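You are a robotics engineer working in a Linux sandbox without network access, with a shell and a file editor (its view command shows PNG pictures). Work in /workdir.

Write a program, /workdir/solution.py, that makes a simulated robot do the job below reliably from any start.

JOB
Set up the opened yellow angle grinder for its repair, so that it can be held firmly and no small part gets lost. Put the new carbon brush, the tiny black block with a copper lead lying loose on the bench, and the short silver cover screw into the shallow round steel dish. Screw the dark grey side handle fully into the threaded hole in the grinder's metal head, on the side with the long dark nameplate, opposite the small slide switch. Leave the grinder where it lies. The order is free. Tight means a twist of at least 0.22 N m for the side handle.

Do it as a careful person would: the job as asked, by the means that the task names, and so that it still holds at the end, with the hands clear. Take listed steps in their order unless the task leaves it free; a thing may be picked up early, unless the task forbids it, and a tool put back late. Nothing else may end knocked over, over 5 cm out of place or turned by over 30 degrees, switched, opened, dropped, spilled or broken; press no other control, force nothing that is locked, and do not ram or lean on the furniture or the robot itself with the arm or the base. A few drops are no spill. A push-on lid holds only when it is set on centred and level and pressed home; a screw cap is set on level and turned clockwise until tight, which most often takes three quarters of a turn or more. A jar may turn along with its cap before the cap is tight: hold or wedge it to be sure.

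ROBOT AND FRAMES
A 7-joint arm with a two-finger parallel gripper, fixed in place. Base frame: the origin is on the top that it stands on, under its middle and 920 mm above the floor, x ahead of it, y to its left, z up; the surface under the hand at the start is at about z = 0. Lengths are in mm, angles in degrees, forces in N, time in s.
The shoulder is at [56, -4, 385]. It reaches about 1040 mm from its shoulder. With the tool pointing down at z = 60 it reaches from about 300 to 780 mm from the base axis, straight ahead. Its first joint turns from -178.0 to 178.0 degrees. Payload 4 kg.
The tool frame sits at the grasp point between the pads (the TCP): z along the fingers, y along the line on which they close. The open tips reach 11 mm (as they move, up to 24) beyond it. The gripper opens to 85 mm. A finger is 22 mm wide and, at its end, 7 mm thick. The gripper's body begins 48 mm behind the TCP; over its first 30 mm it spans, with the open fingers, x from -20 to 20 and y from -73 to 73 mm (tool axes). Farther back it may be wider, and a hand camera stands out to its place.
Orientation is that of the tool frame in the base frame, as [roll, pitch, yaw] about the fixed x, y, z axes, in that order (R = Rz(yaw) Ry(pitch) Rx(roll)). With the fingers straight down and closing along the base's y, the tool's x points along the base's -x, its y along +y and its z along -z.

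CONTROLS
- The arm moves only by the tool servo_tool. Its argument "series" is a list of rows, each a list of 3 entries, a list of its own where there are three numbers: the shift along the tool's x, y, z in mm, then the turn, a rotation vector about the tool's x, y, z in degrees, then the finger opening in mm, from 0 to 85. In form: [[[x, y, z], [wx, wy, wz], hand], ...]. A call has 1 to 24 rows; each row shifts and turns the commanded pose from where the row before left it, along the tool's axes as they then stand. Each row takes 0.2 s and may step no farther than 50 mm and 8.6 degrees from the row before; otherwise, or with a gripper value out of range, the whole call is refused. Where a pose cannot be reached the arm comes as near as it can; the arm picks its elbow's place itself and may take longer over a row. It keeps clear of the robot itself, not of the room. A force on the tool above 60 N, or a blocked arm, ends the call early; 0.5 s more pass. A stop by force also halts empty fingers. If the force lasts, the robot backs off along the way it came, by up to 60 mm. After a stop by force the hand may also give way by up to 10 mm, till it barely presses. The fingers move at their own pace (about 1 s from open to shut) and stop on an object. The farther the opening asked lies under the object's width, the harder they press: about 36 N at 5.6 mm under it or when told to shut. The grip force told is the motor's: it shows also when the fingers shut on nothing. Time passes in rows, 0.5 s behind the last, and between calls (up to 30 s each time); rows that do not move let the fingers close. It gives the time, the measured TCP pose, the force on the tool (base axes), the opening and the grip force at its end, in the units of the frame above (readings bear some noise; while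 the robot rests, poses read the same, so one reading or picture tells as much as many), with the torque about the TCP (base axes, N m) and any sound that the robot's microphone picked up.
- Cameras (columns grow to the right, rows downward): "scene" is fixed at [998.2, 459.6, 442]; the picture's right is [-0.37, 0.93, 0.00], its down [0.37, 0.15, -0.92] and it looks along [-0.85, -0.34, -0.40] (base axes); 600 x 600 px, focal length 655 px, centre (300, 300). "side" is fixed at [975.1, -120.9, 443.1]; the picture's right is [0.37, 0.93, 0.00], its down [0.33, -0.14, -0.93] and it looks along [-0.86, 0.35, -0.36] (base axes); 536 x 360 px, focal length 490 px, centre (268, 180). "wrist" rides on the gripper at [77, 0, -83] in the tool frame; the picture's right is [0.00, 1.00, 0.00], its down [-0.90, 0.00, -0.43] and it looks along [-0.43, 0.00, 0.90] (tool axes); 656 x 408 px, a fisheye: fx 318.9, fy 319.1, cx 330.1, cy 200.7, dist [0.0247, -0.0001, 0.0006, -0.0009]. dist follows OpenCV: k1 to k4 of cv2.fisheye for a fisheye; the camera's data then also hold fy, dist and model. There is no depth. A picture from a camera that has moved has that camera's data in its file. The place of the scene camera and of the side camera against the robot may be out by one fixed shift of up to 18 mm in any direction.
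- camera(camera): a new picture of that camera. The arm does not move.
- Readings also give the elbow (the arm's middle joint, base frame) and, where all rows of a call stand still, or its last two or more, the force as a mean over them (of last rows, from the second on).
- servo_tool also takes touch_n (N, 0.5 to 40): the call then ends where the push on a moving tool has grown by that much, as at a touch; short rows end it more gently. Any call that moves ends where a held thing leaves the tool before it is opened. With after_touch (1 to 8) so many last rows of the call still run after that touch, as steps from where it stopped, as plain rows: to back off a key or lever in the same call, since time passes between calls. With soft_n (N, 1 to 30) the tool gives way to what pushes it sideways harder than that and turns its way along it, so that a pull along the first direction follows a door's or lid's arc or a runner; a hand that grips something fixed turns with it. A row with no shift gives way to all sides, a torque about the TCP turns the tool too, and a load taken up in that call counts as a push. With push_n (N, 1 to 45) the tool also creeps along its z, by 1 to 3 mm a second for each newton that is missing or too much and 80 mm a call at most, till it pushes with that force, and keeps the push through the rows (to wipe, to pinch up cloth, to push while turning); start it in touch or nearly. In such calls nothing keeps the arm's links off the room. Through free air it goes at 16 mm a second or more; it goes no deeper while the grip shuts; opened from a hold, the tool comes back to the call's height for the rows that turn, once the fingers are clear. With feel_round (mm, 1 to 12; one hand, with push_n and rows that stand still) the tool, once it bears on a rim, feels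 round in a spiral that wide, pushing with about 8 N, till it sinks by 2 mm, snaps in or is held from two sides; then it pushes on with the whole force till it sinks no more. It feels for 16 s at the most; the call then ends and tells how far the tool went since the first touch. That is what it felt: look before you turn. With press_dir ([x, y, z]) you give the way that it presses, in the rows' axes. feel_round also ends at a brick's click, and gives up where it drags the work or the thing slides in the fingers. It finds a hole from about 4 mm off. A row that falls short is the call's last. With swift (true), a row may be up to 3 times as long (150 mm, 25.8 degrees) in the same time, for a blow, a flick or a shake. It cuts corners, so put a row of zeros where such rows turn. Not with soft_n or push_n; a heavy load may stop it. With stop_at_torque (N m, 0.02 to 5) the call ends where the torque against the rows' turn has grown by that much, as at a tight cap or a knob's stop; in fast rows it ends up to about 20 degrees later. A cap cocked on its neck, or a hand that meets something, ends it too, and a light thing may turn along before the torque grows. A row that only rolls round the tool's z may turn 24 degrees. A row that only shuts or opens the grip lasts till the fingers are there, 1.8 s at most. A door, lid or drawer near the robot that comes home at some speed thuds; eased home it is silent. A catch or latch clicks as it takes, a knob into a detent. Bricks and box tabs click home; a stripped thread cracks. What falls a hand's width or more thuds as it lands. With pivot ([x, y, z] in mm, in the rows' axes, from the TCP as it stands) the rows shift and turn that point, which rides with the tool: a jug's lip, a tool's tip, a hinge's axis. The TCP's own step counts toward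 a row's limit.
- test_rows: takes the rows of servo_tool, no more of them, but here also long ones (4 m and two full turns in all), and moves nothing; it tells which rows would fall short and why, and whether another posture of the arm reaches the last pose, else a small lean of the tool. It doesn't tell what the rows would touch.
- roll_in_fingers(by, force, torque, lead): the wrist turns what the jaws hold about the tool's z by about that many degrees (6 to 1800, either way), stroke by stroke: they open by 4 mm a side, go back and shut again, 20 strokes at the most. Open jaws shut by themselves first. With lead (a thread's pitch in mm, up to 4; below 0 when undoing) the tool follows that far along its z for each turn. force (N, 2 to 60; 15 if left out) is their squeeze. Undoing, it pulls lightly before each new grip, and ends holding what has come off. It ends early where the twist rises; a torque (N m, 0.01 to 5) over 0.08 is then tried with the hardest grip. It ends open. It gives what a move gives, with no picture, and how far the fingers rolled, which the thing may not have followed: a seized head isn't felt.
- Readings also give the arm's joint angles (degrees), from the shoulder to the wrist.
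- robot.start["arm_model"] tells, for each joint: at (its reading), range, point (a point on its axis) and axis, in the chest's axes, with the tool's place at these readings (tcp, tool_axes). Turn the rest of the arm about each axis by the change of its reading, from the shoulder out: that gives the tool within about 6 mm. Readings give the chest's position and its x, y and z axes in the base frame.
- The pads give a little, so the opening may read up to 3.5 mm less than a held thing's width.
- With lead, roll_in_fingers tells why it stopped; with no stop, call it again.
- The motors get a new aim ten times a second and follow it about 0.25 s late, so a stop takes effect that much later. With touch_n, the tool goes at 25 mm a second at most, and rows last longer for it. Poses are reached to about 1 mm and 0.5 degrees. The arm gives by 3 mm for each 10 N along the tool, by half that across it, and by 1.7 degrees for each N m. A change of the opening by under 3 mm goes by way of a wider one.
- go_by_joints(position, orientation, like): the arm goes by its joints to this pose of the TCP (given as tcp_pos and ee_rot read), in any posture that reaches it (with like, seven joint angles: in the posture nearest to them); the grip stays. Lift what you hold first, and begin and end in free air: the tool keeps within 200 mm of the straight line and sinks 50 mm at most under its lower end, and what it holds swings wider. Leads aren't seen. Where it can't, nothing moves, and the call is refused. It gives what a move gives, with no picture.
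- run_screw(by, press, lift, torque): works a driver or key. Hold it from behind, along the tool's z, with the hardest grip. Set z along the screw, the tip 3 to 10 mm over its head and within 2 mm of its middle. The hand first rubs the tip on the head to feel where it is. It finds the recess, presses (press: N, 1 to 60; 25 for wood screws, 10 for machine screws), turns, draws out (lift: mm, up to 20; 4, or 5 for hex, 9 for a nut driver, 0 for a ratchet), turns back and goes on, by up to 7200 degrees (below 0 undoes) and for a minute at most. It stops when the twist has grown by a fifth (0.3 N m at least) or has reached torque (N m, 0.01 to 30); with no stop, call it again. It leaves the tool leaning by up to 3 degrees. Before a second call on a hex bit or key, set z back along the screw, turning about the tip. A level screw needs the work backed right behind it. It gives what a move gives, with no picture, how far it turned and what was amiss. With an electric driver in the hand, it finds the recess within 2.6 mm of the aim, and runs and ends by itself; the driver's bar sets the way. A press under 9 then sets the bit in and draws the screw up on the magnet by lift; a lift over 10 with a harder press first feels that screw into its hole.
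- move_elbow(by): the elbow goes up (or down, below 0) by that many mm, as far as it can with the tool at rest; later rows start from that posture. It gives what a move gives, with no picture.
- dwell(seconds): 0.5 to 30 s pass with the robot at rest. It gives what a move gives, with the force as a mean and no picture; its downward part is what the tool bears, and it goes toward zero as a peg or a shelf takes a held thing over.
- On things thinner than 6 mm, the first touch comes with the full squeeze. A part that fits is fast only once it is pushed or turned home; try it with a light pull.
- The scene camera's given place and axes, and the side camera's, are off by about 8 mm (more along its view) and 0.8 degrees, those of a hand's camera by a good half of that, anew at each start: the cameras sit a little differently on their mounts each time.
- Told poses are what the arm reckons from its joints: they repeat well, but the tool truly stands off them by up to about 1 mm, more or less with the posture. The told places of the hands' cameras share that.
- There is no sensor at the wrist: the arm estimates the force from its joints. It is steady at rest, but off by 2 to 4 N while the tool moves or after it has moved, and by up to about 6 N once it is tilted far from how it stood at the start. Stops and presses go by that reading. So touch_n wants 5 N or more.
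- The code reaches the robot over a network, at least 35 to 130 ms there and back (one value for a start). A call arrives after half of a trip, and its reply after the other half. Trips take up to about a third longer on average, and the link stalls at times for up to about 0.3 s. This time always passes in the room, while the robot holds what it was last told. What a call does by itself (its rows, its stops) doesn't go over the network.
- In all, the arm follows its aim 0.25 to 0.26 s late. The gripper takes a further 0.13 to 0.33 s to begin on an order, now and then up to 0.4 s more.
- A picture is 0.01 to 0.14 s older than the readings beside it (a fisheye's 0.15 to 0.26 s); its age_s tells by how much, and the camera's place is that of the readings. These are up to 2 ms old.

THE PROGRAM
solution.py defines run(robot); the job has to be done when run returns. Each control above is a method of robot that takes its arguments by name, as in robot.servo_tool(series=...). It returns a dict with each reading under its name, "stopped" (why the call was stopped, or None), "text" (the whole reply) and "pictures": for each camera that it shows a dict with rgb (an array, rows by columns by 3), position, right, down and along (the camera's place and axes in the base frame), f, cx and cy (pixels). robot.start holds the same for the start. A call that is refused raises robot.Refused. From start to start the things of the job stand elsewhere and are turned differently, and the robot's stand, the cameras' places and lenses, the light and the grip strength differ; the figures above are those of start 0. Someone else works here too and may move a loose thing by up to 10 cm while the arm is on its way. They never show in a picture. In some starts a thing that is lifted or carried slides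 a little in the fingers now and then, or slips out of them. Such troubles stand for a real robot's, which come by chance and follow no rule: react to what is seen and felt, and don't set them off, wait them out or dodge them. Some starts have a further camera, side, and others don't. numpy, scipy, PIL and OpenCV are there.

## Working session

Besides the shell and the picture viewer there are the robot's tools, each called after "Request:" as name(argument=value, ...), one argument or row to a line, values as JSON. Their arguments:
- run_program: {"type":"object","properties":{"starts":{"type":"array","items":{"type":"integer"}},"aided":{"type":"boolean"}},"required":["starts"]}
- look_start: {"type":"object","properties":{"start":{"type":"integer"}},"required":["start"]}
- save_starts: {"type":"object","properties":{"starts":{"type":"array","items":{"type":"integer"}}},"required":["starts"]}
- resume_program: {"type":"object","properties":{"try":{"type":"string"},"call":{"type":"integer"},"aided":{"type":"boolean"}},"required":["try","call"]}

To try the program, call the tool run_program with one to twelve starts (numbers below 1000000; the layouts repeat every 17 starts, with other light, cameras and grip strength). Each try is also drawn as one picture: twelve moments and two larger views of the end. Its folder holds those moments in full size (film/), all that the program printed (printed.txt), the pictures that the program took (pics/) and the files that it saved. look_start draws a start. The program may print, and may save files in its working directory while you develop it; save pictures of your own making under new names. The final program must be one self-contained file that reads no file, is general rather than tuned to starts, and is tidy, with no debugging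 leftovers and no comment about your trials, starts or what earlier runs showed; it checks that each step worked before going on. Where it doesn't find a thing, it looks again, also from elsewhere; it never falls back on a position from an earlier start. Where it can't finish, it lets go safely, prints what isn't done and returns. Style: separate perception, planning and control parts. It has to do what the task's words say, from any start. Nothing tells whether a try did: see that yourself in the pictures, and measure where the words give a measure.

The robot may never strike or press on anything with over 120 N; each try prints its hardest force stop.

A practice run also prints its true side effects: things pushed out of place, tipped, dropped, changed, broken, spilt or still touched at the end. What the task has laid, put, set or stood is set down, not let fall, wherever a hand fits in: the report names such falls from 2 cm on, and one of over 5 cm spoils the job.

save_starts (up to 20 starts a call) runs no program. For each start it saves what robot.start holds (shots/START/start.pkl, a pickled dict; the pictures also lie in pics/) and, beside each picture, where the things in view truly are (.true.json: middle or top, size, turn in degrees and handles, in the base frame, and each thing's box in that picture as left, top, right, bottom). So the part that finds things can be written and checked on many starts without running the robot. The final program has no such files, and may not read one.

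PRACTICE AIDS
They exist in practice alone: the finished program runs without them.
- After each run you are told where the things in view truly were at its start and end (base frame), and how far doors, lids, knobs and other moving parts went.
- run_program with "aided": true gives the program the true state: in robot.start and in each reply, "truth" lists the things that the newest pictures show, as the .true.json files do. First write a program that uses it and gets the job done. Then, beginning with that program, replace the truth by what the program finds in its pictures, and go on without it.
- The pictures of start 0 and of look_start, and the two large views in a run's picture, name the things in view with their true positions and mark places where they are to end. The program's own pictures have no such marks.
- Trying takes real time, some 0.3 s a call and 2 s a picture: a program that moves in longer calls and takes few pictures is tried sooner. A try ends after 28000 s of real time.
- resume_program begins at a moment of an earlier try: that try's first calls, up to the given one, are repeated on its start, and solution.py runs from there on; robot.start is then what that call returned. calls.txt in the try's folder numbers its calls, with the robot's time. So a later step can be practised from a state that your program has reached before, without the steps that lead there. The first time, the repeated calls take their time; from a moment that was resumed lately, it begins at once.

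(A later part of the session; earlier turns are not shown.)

View /workdir/dev/ov_scene0.png

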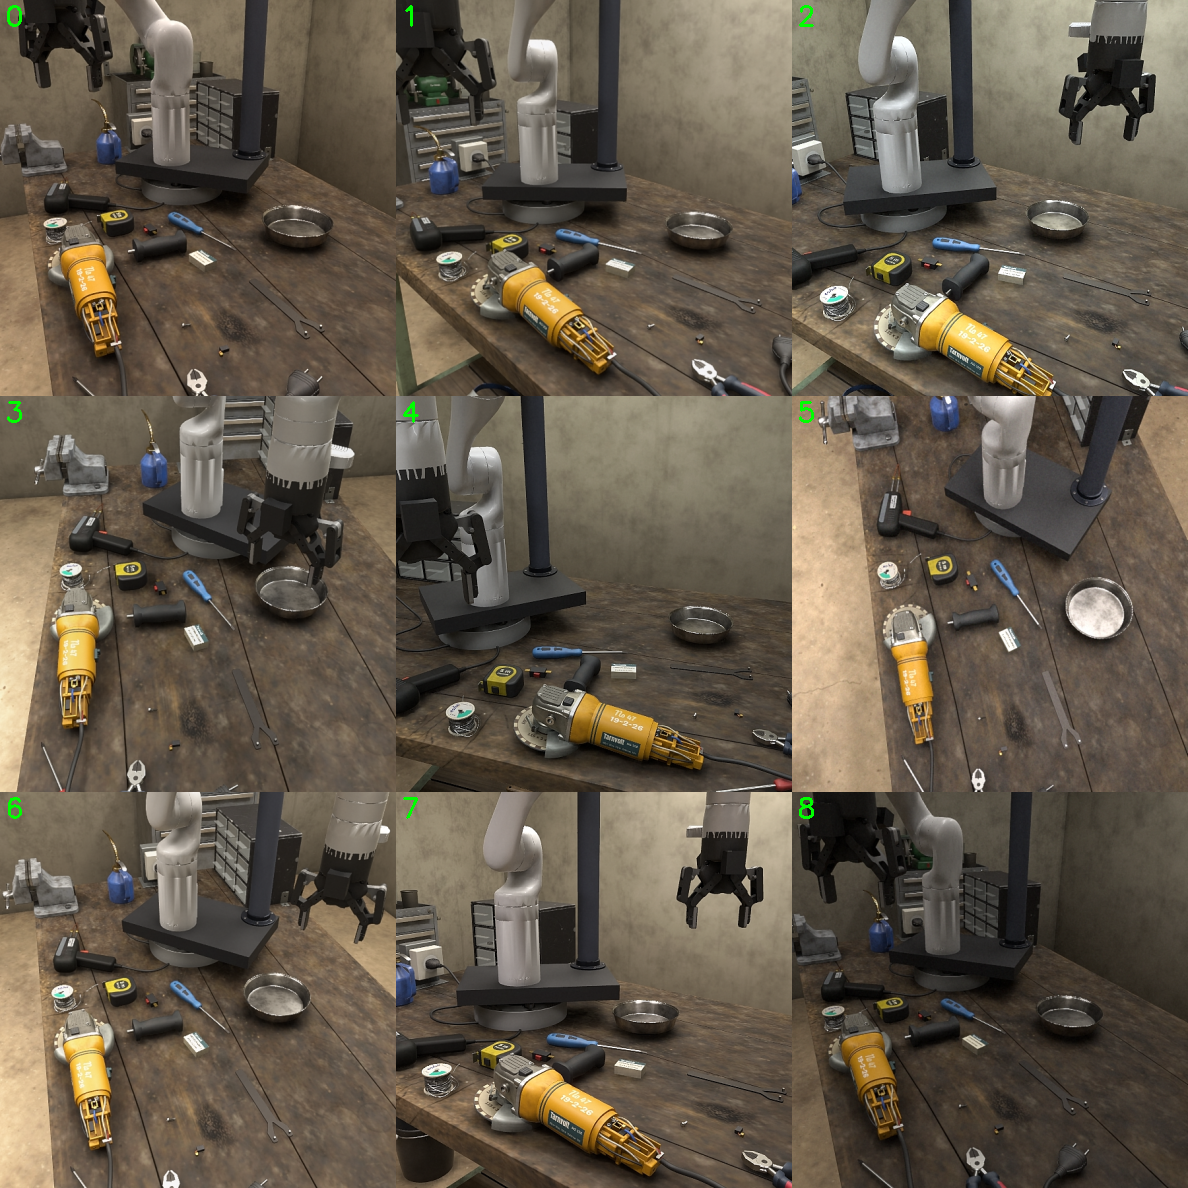

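View /workdir/dev/ov_scene1.png

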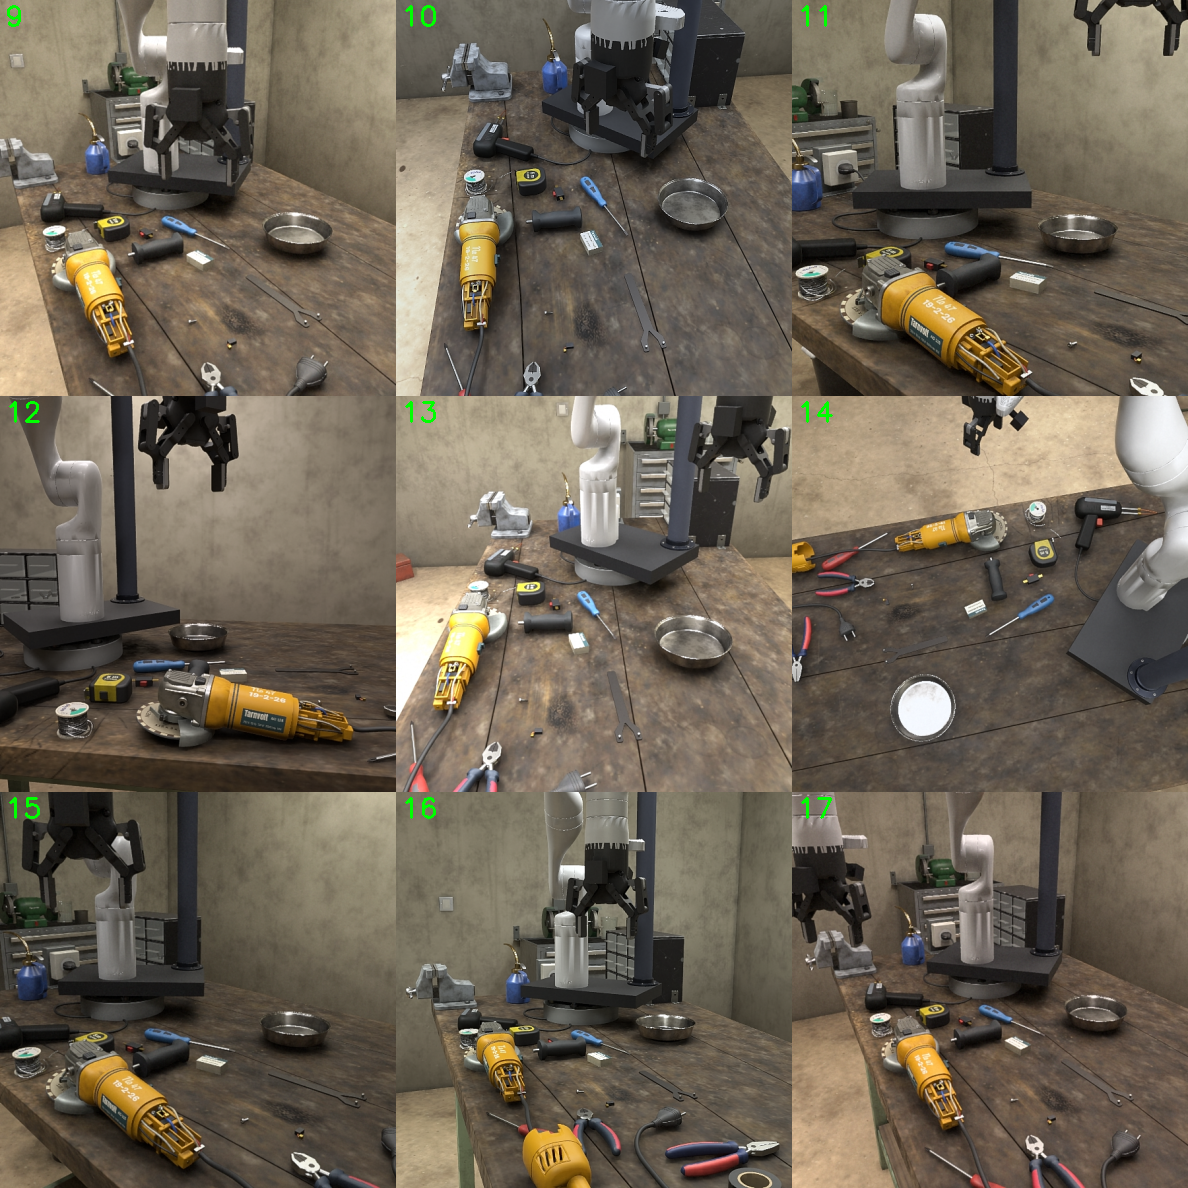

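View /workdir/dev/ov_wrist0.png

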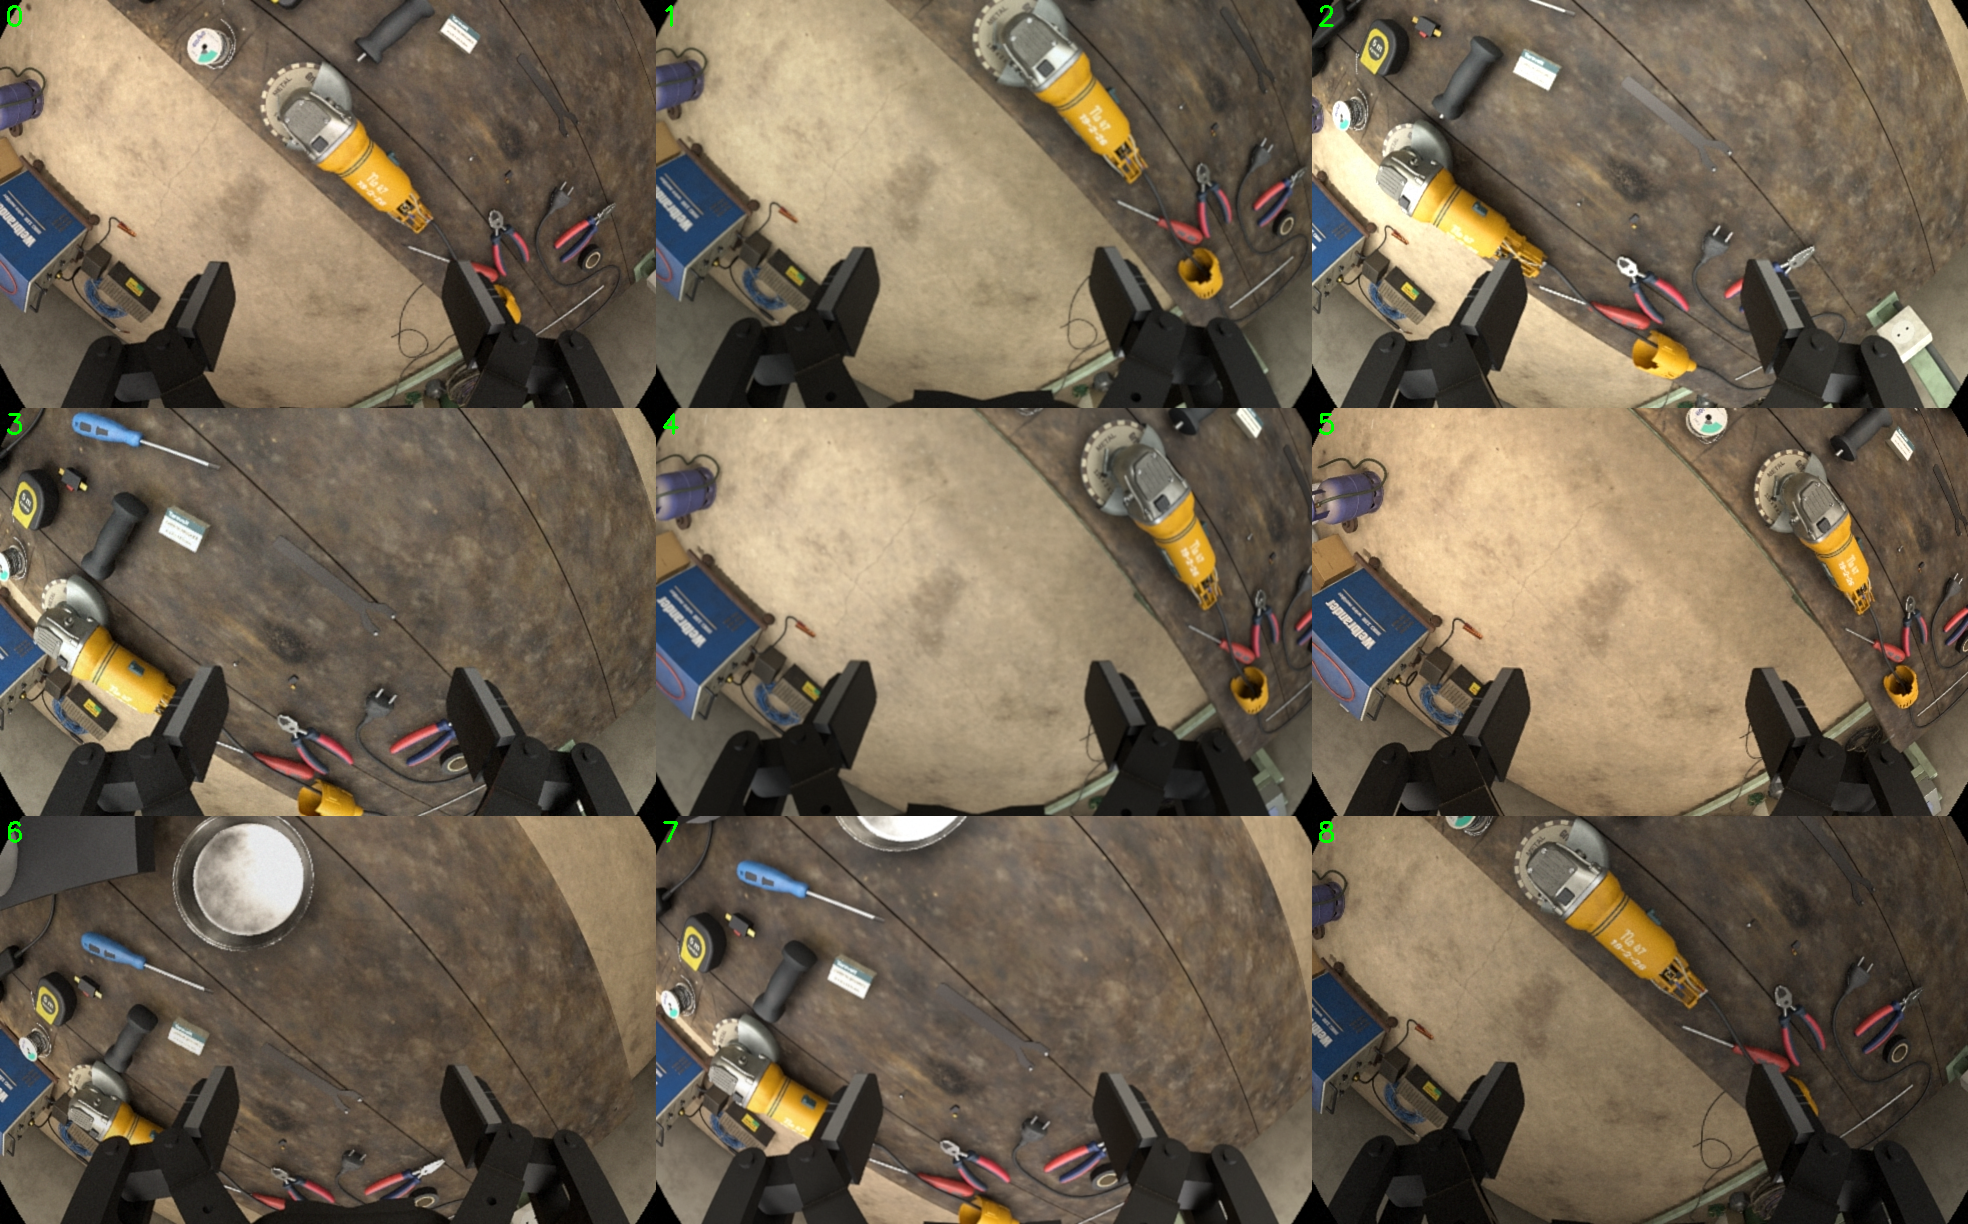

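```bash
cd /workdir; cat > dev/kin.py <<'E'
import pickle,numpy as np
from scipy.spatial.transform import Rotation as Ro
from scipy.optimize import least_squares
d=pickle.load(open('/workdir/shots/0/start.pkl','rb'));M=d['arm_model'];CH=np.array(d['chest position'])
P=np.array(M['point']);A=np.array(M['axis']);A/=np.linalg.norm(A,axis=1)[:,None];RG=np.array(M['range'])
def fk(q,pts=False):
    R=np.eye(3);t=np.zeros(3);o=[]
    for i in range(7):
        o.append(R@P[i]+t+CH)
        r=Ro.from_rotvec(A[i]*np.radians(q[i]-M['at'][i])).as_matrix()
        t=t+R@(P[i]-r@P[i]);R=R@r
    if pts: return o
    return R@np.array(M['tcp'])+t+CH,R@np.array(M['tool_axes']).T
def ik(p,R,q0,w=1e-2):
    q0=np.clip(q0,RG[:,0]+.1,RG[:,1]-.1)
    def f(q):
        a,b=fk(q);return np.r_[a-p,300*Ro.from_matrix(b@R.T).as_rotvec(),w*(q-q0)]
    r=least_squares(f,q0,bounds=(RG[:,0],RG[:,1]));return r.x,np.linalg.norm(r.fun[:6])
def down(psi):
    c,s=np.cos(np.radians(psi)),np.sin(np.radians(psi));return np.array([[c,s,0],[s,-c,0],[0,0,-1.]])
if __name__=='__main__':
    np.set_printoptions(precision=0,suppress=True)
    for s in (1,6,14):
        e=pickle.load(open(f'/workdir/shots/{s}/start.pkl','rb'));print(fk(e['joint angles'])[0],e['tcp_pos'])
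    dd=np.array([-.707,.707,0])
    for H in ([475,-21,58],[511,14,58]):
        p=np.array(H)-dd*90
        R=down(135)@Ro.from_rotvec([0,np.pi/2,0]).as_matrix()
        print('axial',R[:,2],min(ik(p,R,np.random.uniform(RG[:,0],RG[:,1]))[1] for _ in range(5)))
        for psi,lean in ((135,0),(135,25),(-45,0)):
            print(H,psi,lean)
            p=np.array(H)-dd*65
            R0=down(psi)@Ro.from_rotvec([0,np.radians(lean),0]).as_matrix()
            q0=min((ik(p,R0,np.array([-8,45,0,90,0,45,j])) for j in (-130,0,130)),key=lambda r:r[1]+abs(r[0][2])*.01)[0]
            for sg in (1,-1):
                q=q0
                for a in range(0,91,15):
                    q,e=ik(p,Ro.from_rotvec(dd*np.radians(sg*a)).as_matrix()@R0,q)
                    if a%30==0: print('  ',sg*a,q,round(e,1))
E
python3 dev/kin.py
cat > dev/base.py <<'E'
import pickle
import numpy as np
from scipy.spatial.transform import Rotation as Ro
np.set_printoptions(precision=2,suppress=True,linewidth=200)
def down(psi):
    c,s=np.cos(np.radians(psi)),np.sin(np.radians(psi));return np.array([[c,s,0],[s,-c,0],[0,0,-1.]])
def rot(v): return Ro.from_rotvec(np.array(v,float),degrees=True).as_matrix()
class Arm:
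    def __init__(s,robot):
        s.r=robot;s.take(robot.start);s.hand=85;s.shots=[]
    def take(s,r):
        s.last=r;s.p=np.array(r['tcp_pos']);s.R=Ro.from_euler('xyz',r['ee_rot'],degrees=True).as_matrix();return r
    def show(s,tag=''):
        r=s.last;print(tag,'t',r['time_s'],r['tcp_pos'],r['ee_rot'],'F',r['force'],'T',r['wrist_torque'],'w',r['width'],r['grasp_force'],'q',r['joint angles'],r['stopped'],r.get('sound',''))
    def path(s,poses,hand=None,**k):
        if hand is not None: s.hand=hand
        for i in range(0,len(poses),24):
            p,R=s.p,s.R;rows=[]
            for q,Q in poses[i:i+24]:
                rows.append([(R.T@(q-p)).tolist(),Ro.from_matrix(R.T@Q).as_rotvec(degrees=True).tolist(),s.hand]);p,R=q,Q
            r=s.take(s.r.servo_tool(series=rows,**k))
            if r['stopped']: break
        return r
    def move(s,p,R=None,hand=None,step=40,turn=7.5,**k):
        R=s.R if R is None else R;p=np.array(p,float)
        w=Ro.from_matrix(s.R.T@R).as_rotvec(degrees=True)
        n=max(1,int(np.ceil(max(np.linalg.norm(p-s.p)/step,np.linalg.norm(w)/turn))))
        r=s.path([(s.p+(p-s.p)*i/n,s.R@rot(w*i/n)) for i in range(1,n+1)],hand,**k)
        print('  err',s.p-p,Ro.from_matrix(s.R@R.T).as_rotvec(degrees=True),r['stopped'])
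        return r
    def joints(s,p,R,like=None):
        k={} if like is None else dict(like=like)
        r=s.take(s.r.go_by_joints(position=list(map(float,p)),orientation=Ro.from_matrix(R).as_euler('xyz',degrees=True).tolist(),**k))
        print('  jerr',s.p-p,Ro.from_matrix(s.R@R.T).as_rotvec(degrees=True),r['stopped'])
        return r
    def grip(s,w,n=1):
        s.hand=w;return s.take(s.r.servo_tool(series=[[[0,0,0],[0,0,0],w]]*n))
    def shot(s,tag='',cam='wrist'):
        r=s.r.camera(camera=cam)
        if 'tcp_pos' in r: s.take(r)
        s.shots.append(dict(tag=tag,p=s.p,R=s.R,pic=r['pictures'][cam],truth=r.get('truth'),width=s.last['width']));return r
    def save(s): pickle.dump(s.shots,open('shots.pkl','wb'))
E
cat > dev/e1.py <<'E'
def run(robot):
    a=Arm(robot)
    try:
        r=a.joints([400,150,330],down(25),[24,20,0,90,0,70,0]);print(r['text'],list(r));
        r=a.shot('over');print(r['text'],list(r),r.get('truth')[:4])
        r=a.move([400,150,300],down(100));print(r['text'],list(r),list(r['pictures']));a.shot('over')
        a.move([400,150,300],down(-50));a.shot('over')
        a.move([250,330,250],down(50));a.shot('dish')
        a.move([170,345,130],down(50));a.shot('dish')
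        a.move([520,270,150],down(45));a.shot('small')
        a.move([544,309,50],down(45));a.shot('brush')
        a.move([544,309,50],down(-45));a.shot('brush')
        a.move([513,237,60],down(-45));a.shot('screw')
        a.move([513,237,160],down(-45));a.shot('screw')
        a.move([340,98,160],down(-45));a.shot('handle')
        a.move([340,98,90],down(-45));a.shot('handle')
        a.move([340,98,200],down(-45))
        a.move([480,20,200],down(-45));a.shot('grinder')
        a.move([520,-66,200],down(-45));a.shot('grinder')
        a.move([520,-66,100],down(-45)@rot([0,-25,0]));a.shot('hole');a.show()
        a.move([520,-66,60],down(-45)@rot([0,-40,0]));a.shot('hole');a.show()
        a.move([520,-66,180],down(-45))
        a.move([520,-66,180],down(45));a.shot('grinder')
        a.move([520,-66,180],down(135));a.shot('grinder');a.show()
        a.move([530,-76,70],down(135));a.shot('grinder');a.show()
        a.move([530,-76,70],down(135)@rot([0,25,0]));a.shot('grinder');a.show()
        a.shot('ext','scene');a.shot('ext','side')
    finally: a.save()
E
cat dev/base.py dev/e1.py > solution.py
```

```text
[540. -55. 339.] [540.6, -54.4, 339.3]
[216. 391. 276.] [216.3, 391.1, 277.1]
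[539. -69. 253.] [539.2, -68.8, 253.1]
axial [-1.  1. -0.] 111.61492831352993
[475, -21, 58] 135 0
   0 [-10.  51.  -3. 103.   6.  26. 139.] 0.0
   30 [  9.  64.  10.  78.  12.  62. 124.] 0.0
   60 [ 16.  86.  16.  44.  16. 101. 123.] 0.0
   90 [ 26. 105.  51.  31.   1. 117. 139.] 50.1
   0 [-10.  51.  -3. 103.   6.  26. 139.] 0.0
   -30 [-51.  61. -35. 116.  13.   2. 155.] 0.0
   -60 [-83.  94. -56. 112.  28.   8. 175.] 0.0
   -90 [-99. 126. -73. 104.  45.  33. 175.] 47.0
[475, -21, 58] 135 25
   0 [-22.  63. -10.  77.  -3.  62. 152.] 0.0
   30 [ -5.  75.   1.  53.   4.  90. 133.] 0.0
   60 [  5.  92.  20.  28.   0. 117. 126.] 28.4
   90 [ 15.  97.  34.  39.   0. 117. 124.] 114.9
   0 [-22.  63. -10.  77.  -3.  62. 152.] 0.0
   -30 [-49.  69. -33.  88.  -4.  47. 175.] 0.0
   -60 [-75. 101. -68.  85.  28.  53. 175.] 0.0
   -90 [-82. 126. -93.  81.  43.  70. 175.] 58.9
[475, -21, 58] -45 0
   0 [ -3.  51.   9. 103. -15.  27. -23.] 0.0
   30 [ 18.  65.  25.  79.  -3.  61. -45.] 0.0
   60 [ 21.  88.  31.  44.   4.  99. -50.] 0.0
   90 [ 26. 105.  51.  31.   1. 117. -41.] 50.1
   0 [ -3.  51.   9. 103. -15.  27. -23.] 0.0
   -30 [-50.  61. -34. 116.  -8.   2.  -3.] 0.0
   -60 [-82.  92. -54. 113.   7.   7.  15.] 0.0
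   -90 [-96. 123. -63.  95.   9.  36.  35.] 0.0
axial [-1.  1. -0.] 117.90190648344245
[511, 14, 58] 135 0
   0 [ -5.  53.  -3.  96.   4.  31. 135.] 0.0
   30 [ 11.  67.   9.  68.  11.  69. 123.] 0.0
   60 [ 15.  95.  16.  20.  16. 116. 126.] 0.0
   90 [ 28. 104.  50.  29.   1. 117. 139.] 81.2
   0 [ -5.  53.  -3.  96.   4.  31. 135.] 0.0
   -30 [-43.  61. -34. 112.  11.   2. 152.] 0.0
   -60 [-75.  94. -56. 112.  29.   2. 170.] 0.0
   -90 [-92. 126. -73. 103.  45.  25. 175.] 45.0
[511, 14, 58] 135 25
   0 [-17.  66. -10.  70.  -5.  66. 149.] 0.0
   30 [ -2.  80.   0.  39.   2.  99. 130.] 0.0
   60 [  7.  92.  17.  25.   0. 117. 123.] 55.3
   90 [ 17.  95.  31.  37.   0. 117. 122.] 144.6
   0 [-17.  66. -10.  70.  -5.  66. 149.] 0.0
   -30 [-41.  69. -30.  85. -10.  47. 175.] 0.0
   -60 [-69. 100. -67.  84.  24.  49. 175.] 0.0
   -90 [-76. 126. -93.  80.  43.  65. 175.] 57.1
[511, 14, 58] -45 0
   0 [  2.  53.  10.  96. -15.  32. -29.] 0.0
   30 [ 18.  69.  24.  68.  -3.  69. -48.] 0.0
   60 [ 17.  96.  30.  20.   3. 115. -51.] 0.0
   90 [ 28. 104.  50.  29.   1. 117. -41.] 81.2
   0 [  2.  53.  10.  96. -15.  32. -29.] 0.0
   -30 [-42.  61. -33. 112.  -9.   2.  -8.] 0.0
   -60 [-74.  93. -56. 112.   9.   2.   9.] 0.0
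   -90 [-90. 126. -66.  95.  10.  31.  34.] 0.0
```

Request:
run_program(
  starts=[0],
  aided=true,
)

```text
start 0: the program ran to its end; ended at 52 s after 44 calls; force stops 0; side effects: none; picture: runs/002_start0/film.png
truly, at the start (base frame, mm): new carbon brush middle [544.0, 309.0, 3.0], turned 45.0 degrees; steel parts dish middle [159.0, 340.0, 21.0], turned -157.0 degrees; cover screw middle [513.0, 237.0, 3.0], turned 45.0 degrees; side handle thread middle [475.0, -21.0, 58.0], turned 45.0 degrees; spindle lock button middle [476.0, 9.0, 82.0], slid to -0.0 (shut 0.0, open 4.0); angle grinder middle [521.0, 70.0, 39.0], turned 135.0 degrees; grinder switch middle [505.0, 102.0, 43.0], slid to -0.0 (shut 0.0, open 12.0); guard clamp lever middle [439.0, -44.0, 35.0], turned to -0.0 degrees (shut 0.0, open 70.0); disc guard middle [454.0, 15.0, 20.0], turned to -0.0 degrees (shut -40.0, open 40.0); upper brush spring middle [571.0, 123.0, 53.0], turned to 0.0 degrees (shut 0.0, open 80.0); worn grinding disc middle [440.0, -13.0, 18.0], turned 45.0 degrees; worn carbon brush middle [577.0, 126.0, 45.0], turned 45.0 degrees; side handle middle [340.0, 98.0, 21.0], turned 45.0 degrees; tape lock slider middle [294.0, -60.0, 18.0], slid to 0.0 (shut 0.0, open 6.0); solder spool middle [353.0, -129.0, 18.0], turned 45.0 degrees; tape measure middle [271.0, -33.0, 17.0], turned 48.0 degrees
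truly, at the end (base frame, mm): new carbon brush middle [544.0, 309.0, 3.0], turned 45.0 degrees; steel parts dish middle [159.0, 340.0, 21.0], turned -157.0 degrees; cover screw middle [513.0, 237.0, 3.0], turned 45.0 degrees; side handle thread middle [475.0, -21.0, 58.0], turned 45.0 degrees; spindle lock button middle [476.0, 9.0, 82.0], slid to -0.0 (shut 0.0, open 4.0); guard clamp lever middle [439.0, -44.0, 35.0], turned to -0.0 degrees (shut 0.0, open 70.0); worn grinding disc middle [440.0, -13.0, 18.0], turned 45.0 degrees; disc guard middle [454.0, 15.0, 20.0], turned to -0.0 degrees (shut -40.0, open 40.0); angle grinder middle [521.0, 70.0, 39.0], turned 135.0 degrees; grinder switch middle [505.0, 102.0, 43.0], slid to -0.0 (shut 0.0, open 12.0); solder spool middle [353.0, -129.0, 18.0], turned 45.0 degrees; upper brush spring middle [571.0, 123.0, 53.0], turned to 0.0 degrees (shut 0.0, open 80.0); worn carbon brush middle [577.0, 126.0, 45.0], turned 45.0 degrees; tape lock slider middle [294.0, -60.0, 18.0], slid to 0.0 (shut 0.0, open 6.0); tape hook middle [282.0, -67.0, 17.0], slid to -0.0 (shut 0.0, open 48.0); solder offcut middle [279.0, -117.0, 1.0], turned 45.0 degrees
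truly, parts that move: spindle lock button slides from 0 (shut) to 4 (open) mm: -0 at the start, -0 to -0 on the way, -0 at the end; grinder switch slides from 0 (shut) to 12 (open) mm: -0 at the start, -0 to -0 on the way, -0 at the end; guard clamp lever turns from 0 (shut) to 70 (open) degrees: -0 at the start, -0 to -0 on the way, -0 at the end; disc guard turns from -40 (shut) to 40 (open) degrees: -0 at the start, -0 to -0 on the way, -0 at the end; upper brush spring turns from 0 (shut) to 80 (open) degrees: 0 at the start, 0 to 0 on the way, 0 at the end; tape lock slider slides from 0 (shut) to 6 (open) mm: 0 at the start, 0 to 0 on the way, 0 at the end; brush box flap turns from 0 (shut) to 130 (open) degrees: -0 at the start, -0 to -0 on the way, -0 at the end; spare switch rocker turns from -10 (shut) to 10 (open) degrees: -10 at the start, -10 to -10 on the way, -10 at the end
 58.0], 'size': [14.0, 14.0, 7.0], 'yaw': 45.0, 'tilt': 89, 'foot_top_z': [50.0, 66.0]}]
  err [0.1 0.  0.2] [-0.1  -0.02  0.1 ] None
time_s: 10.8
tcp_pos: [400.1, 150.0, 300.2]
ee_rot: [180.0, 0.1, 100.1]
force: [-1.1, 0.1, 1.2]
wrist_torque: [-0.05, -0.15, 0.12]
width: 85.2
grasp_force: 0.1
joint angles: [2.1, 18.1, -27.7, 108.5, 10.2, 55.8, 65.7]
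elbow: [188.0, -1.0, 785.8]
joints allow a turn about the tool's z of: [260.0, -170.0]
chest position: [0.1, 0.0, 384.7]
chest axes: [[1.0, 0.0, 0.0], [0.0, 1.0, 0.0], [0.0, 0.0, 1.0]] ['stopped', 'text', 'time_s', 'tcp_pos', 'ee_rot', 'force', 'wrist_torque', 'width', 'grasp_force', 'joint angles', 'elbow', "joints allow a turn about the tool's z of", 'chest position', 'chest axes', 'truth', 'pictures'] []
  err [-0.5  0.3  0. ] [-0.13  0.15 -0.3 ] None
  err [-0.8 -0.9 -0.1] [-0.06 -0.08  0.3 ] None
  err [ 0.   0.1 -0.7] [-0.06 -0.08  0.1 ] None
  err [ 0.4 -1.  -0.2] [ 0.07  0.35 -0.2 ] None
  err [0.6 1.2 0.7] [ 0.07 -0.35  0.2 ] None
  err [-0.3 -0.5 -0.8] [-0.07  0.07 -0.2 ] None
  err [-0.6 -0.4  0.3] [ 0.14 -0.   -0.1 ] None
  err [0.8 0.2 0.6] [ 0.21 -0.07 -0.1 ] None
  err [ 0.7 -0.8 -0.1] [-0.14 -0.28  0.4 ] None
  err [-1.2 -0.1 -0.3] [-0.14  0.28 -0.1 ] None
  err [-0.3  0.   0.4] [-0.   -0.14 -0.1 ] None
  err [ 1.2 -0.1 -1.4] [ 0.14  0.28 -0.1 ] None
  err [-0.4 -1.1  0.7] [ 0.07  0.21 -0.1 ] None
  err [1.4 1.1 0. ] [-0.15 -0.28  0.36] None
 t 39.2 [521.4, -64.9, 100.0] [-179.9, 24.7, -44.6] F [-0.8, 0.6, 0.3] T [-0.03, -0.15, -0.18] w 85.2 0.1 q [-17.7, 58.1, -3.4, 78.1, -9.9, 65.8, -23.5] None 
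  err [-0.3 -0.2  0.6] [ 0.18 -0.04 -0.13] None
 t 40.5 [519.7, -66.2, 60.6] [-179.8, 40.1, -45.0] F [0.2, 0.3, -0.8] T [0.02, -0.08, -0.13] w 85.2 0.0 q [-21.4, 73.1, -5.1, 59.2, -12.2, 84.4, -21.5] None 
  err [-0.1  0.  -0.1] [ 0.21 -0.35 -0.1 ] None
  err [-0.4  0.2 -0.8] [-0.35  0.21 -0.2 ] None
  err [-0.3  0.1  1.4] [0.21 0.21 0.2 ] None
 t 48.8 [519.7, -65.9, 181.4] [180.0, -0.3, 135.2] F [-2.2, 0.7, -0.9] T [-0.13, -0.42, -0.06] w 85.2 0.0 q [-35.9, 45.9, -44.8, 99.3, 39.6, 52.2, 109.3] None 
  err [ 0.  -0.5 -1. ] [-0.07 -0.07  0.  ] None
 t 50.0 [530.0, -76.5, 69.0] [180.0, 0.1, 135.0] F [0.5, 1.2, 1.4] T [-0.22, 0.02, 0.06] w 85.2 0.1 q [-31.1, 57.0, -35.2, 99.7, 49.1, 39.9, 103.6] None 
  err [0.6 0.4 0.5] [-0.28 -0.15  0.14] None
 t 51.5 [530.6, -75.6, 70.5] [-179.9, -24.7, 135.1] F [-1.1, 1.1, -0.3] T [-0.18, -0.29, -0.14] w 85.2 0.0 q [-37.9, 72.1, -46.1, 73.6, 31.7, 70.5, 127.9] None
```

```bash
cd /workdir; ls runs/002_start0 runs/002_start0/pics | head -30; cat > dev/mont.py <<'E'
import sys,pickle,cv2,numpy as np
S=pickle.load(open(sys.argv[1]+'/shots.pkl','rb'));idx=eval(sys.argv[2]);nc=int(sys.argv[3]) if len(sys.argv)>3 else 3
sc=float(sys.argv[4]) if len(sys.argv)>4 else 1
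ims=[]
for i in idx:
    im=S[i]['pic']['rgb'][...,::-1].copy()
    if im.shape[:2]!=(408,656):
        k=min(408/im.shape[0],656/im.shape[1]);im=cv2.resize(im,None,fx=k,fy=k);o=np.zeros((408,656,3),np.uint8);o[:im.shape[0],:im.shape[1]]=im[:408,:656];im=o
    im=cv2.resize(im,None,fx=sc,fy=sc,interpolation=cv2.INTER_CUBIC if sc>1 else cv2.INTER_AREA)
    cv2.putText(im,f"{i} {S[i]['tag']}",(5,20),0,.6,(0,255,0),2);ims.append(im)
while len(ims)%nc: ims.append(ims[0]*0)
cv2.imwrite('dev/m.png',np.vstack([np.hstack(ims[i:i+nc]) for i in range(0,len(ims),nc)]))
E
python3 dev/mont.py runs/002_start0 "[0,4,5,6,8,11,14,15,18]"
```

```text
runs/002_start0:
calls.txt
film
film.png
pics
printed.txt
shots.pkl
solution.py

runs/002_start0/pics:
000_scene.json
000_scene.png
000_side.json
000_side.png
000_wrist.json
000_wrist.png
003_wrist.json
003_wrist.png
005_wrist.json
005_wrist.png
008_wrist.json
008_wrist.png
010_wrist.json
010_wrist.png
013_wrist.json
013_wrist.png
015_wrist.json
015_wrist.png
017_wrist.json
017_wrist.png
```

View /workdir/dev/m.png

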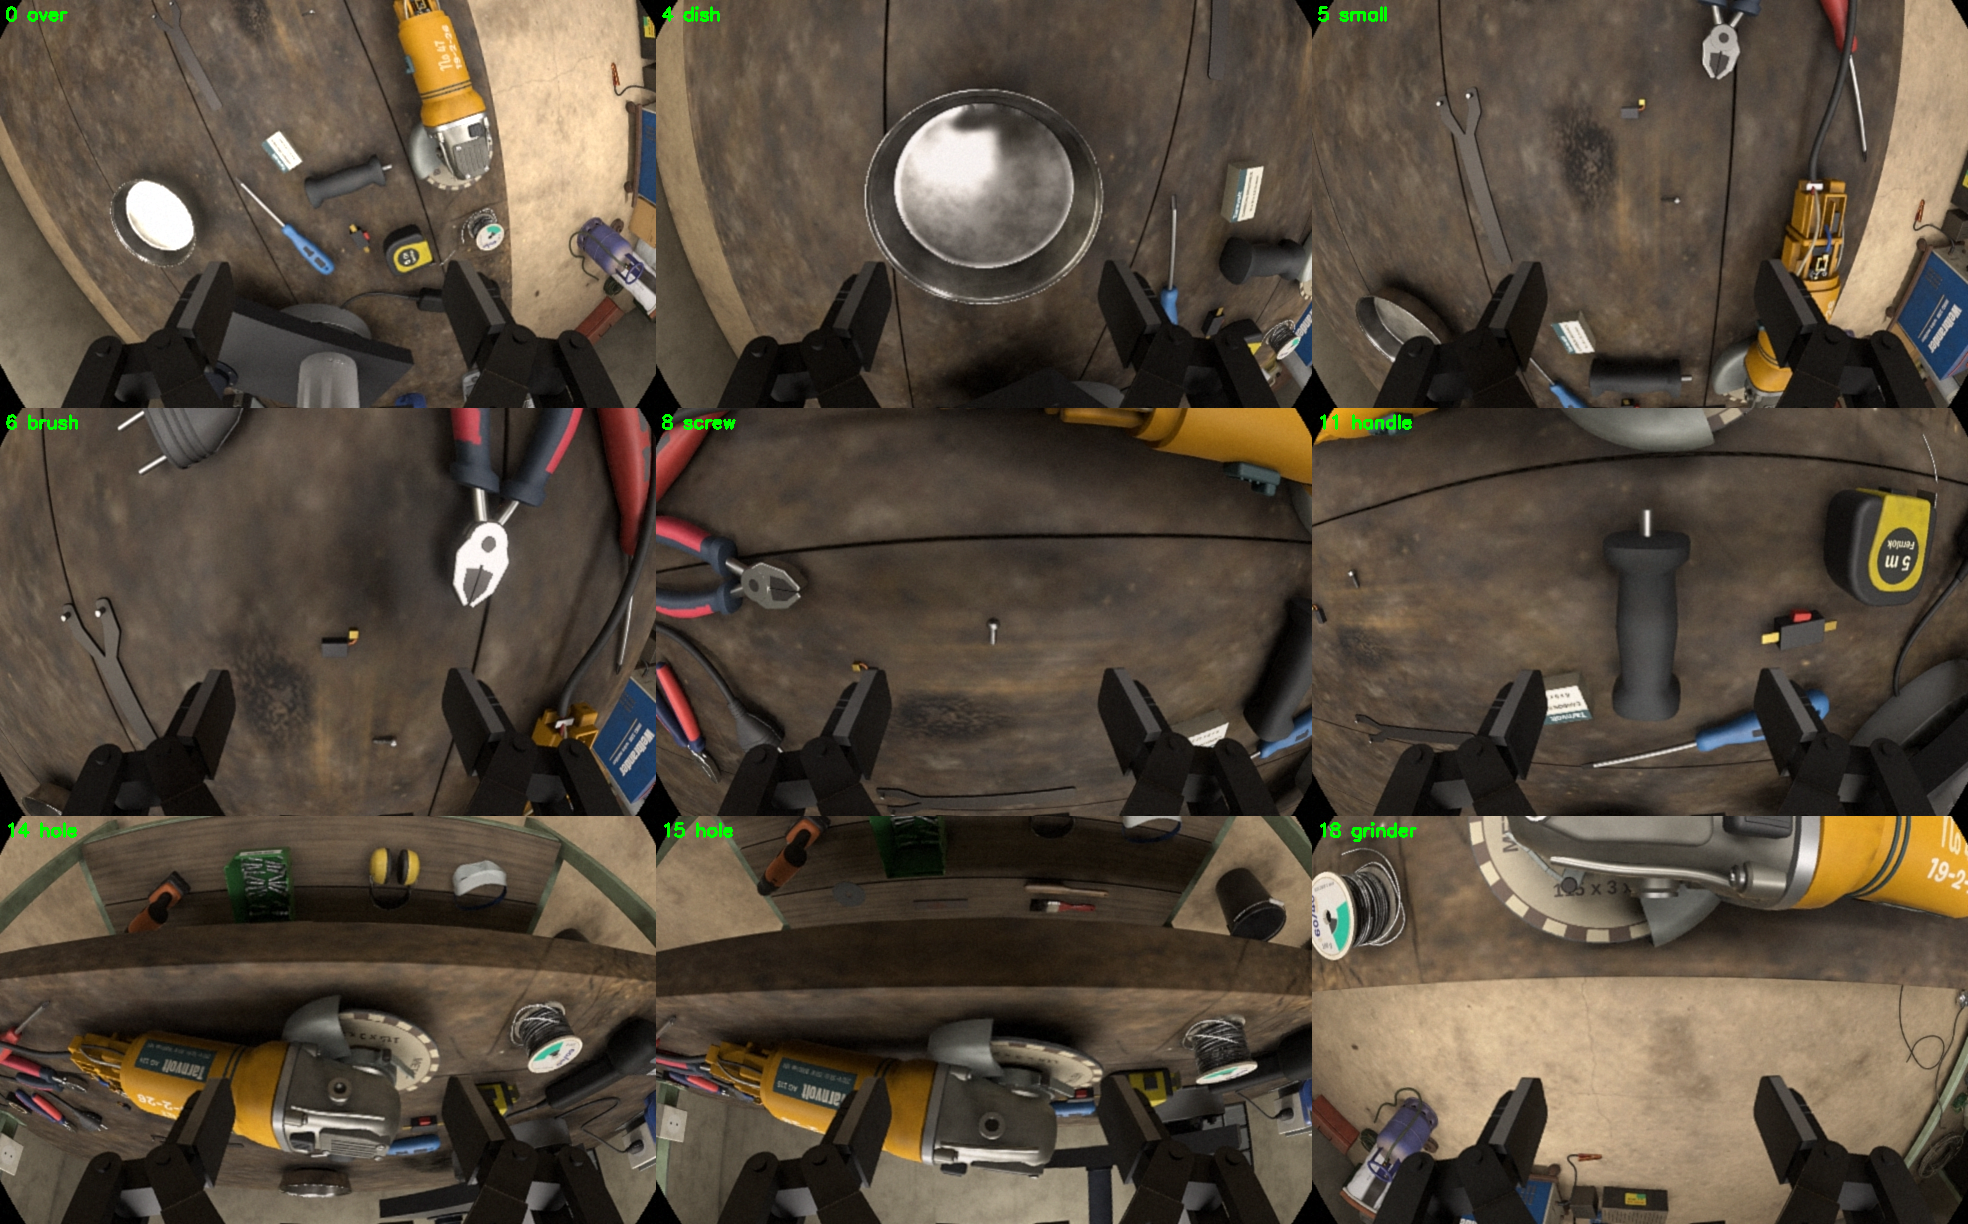

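```bash
cd /workdir; cat > dev/crop.py <<'E'
import sys,pickle,cv2,numpy as np
# crop.py run "[(i,cx,cy,half),...]" ncol size
S=pickle.load(open(sys.argv[1]+'/shots.pkl','rb'));idx=eval(sys.argv[2]);nc=int(sys.argv[3]);sz=int(sys.argv[4])
ims=[]
for i,x,y,h in idx:
    im=cv2.getRectSubPix(S[i]['pic']['rgb'][...,::-1].copy(),(2*h,2*h),(x-.5,y-.5))
    im=cv2.resize(im,(sz,sz),interpolation=cv2.INTER_CUBIC)
    im=(255*(im/255.)**.75).astype(np.uint8)
    cv2.putText(im,f"{i} {S[i]['tag']}",(5,20),0,.5,(0,255,0),1);ims.append(im)
while len(ims)%nc: ims.append(ims[0]*0)
cv2.imwrite('dev/m.png',np.vstack([np.hstack(ims[i:i+nc]) for i in range(0,len(ims),nc)]))
E
python3 dev/crop.py runs/002_start0 "[(6,340,235,30),(8,337,222,30),(11,335,130,50),(15,335,308,40),(18,345,65,40),(19,345,200,120),(20,130,380,130),(21,200,270,90)]" 4 400; head -c 1500 runs/002_start0/calls.txt
```

```text
1 7.9 s go_by_joints
2 8.0 s camera
3 10.8 s servo_tool
4 10.9 s camera
5 15.7 s servo_tool
6 15.7 s camera
7 19.1 s servo_tool
8 19.2 s camera
9 20.7 s servo_tool
10 20.8 s camera
11 23.2 s servo_tool
12 23.2 s camera
13 24.5 s servo_tool
14 24.5 s camera
15 27.9 s servo_tool
16 27.9 s camera
17 28.9 s servo_tool
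18 29.0 s camera
19 30.2 s servo_tool
20 30.2 s camera
21 32.2 s servo_tool
22 32.3 s camera
23 33.5 s servo_tool
24 33.5 s camera
25 34.7 s servo_tool
26 36.3 s servo_tool
27 36.4 s camera
28 37.6 s servo_tool
29 37.7 s camera
30 39.2 s servo_tool
31 39.3 s camera
32 40.5 s servo_tool
33 40.6 s camera
34 42.3 s servo_tool
35 45.5 s servo_tool
36 45.6 s camera
37 48.8 s servo_tool
38 48.9 s camera
39 50.0 s servo_tool
40 50.1 s camera
41 51.5 s servo_tool
42 51.6 s camera
43 51.6 s camera
44 51.8 s camera
```

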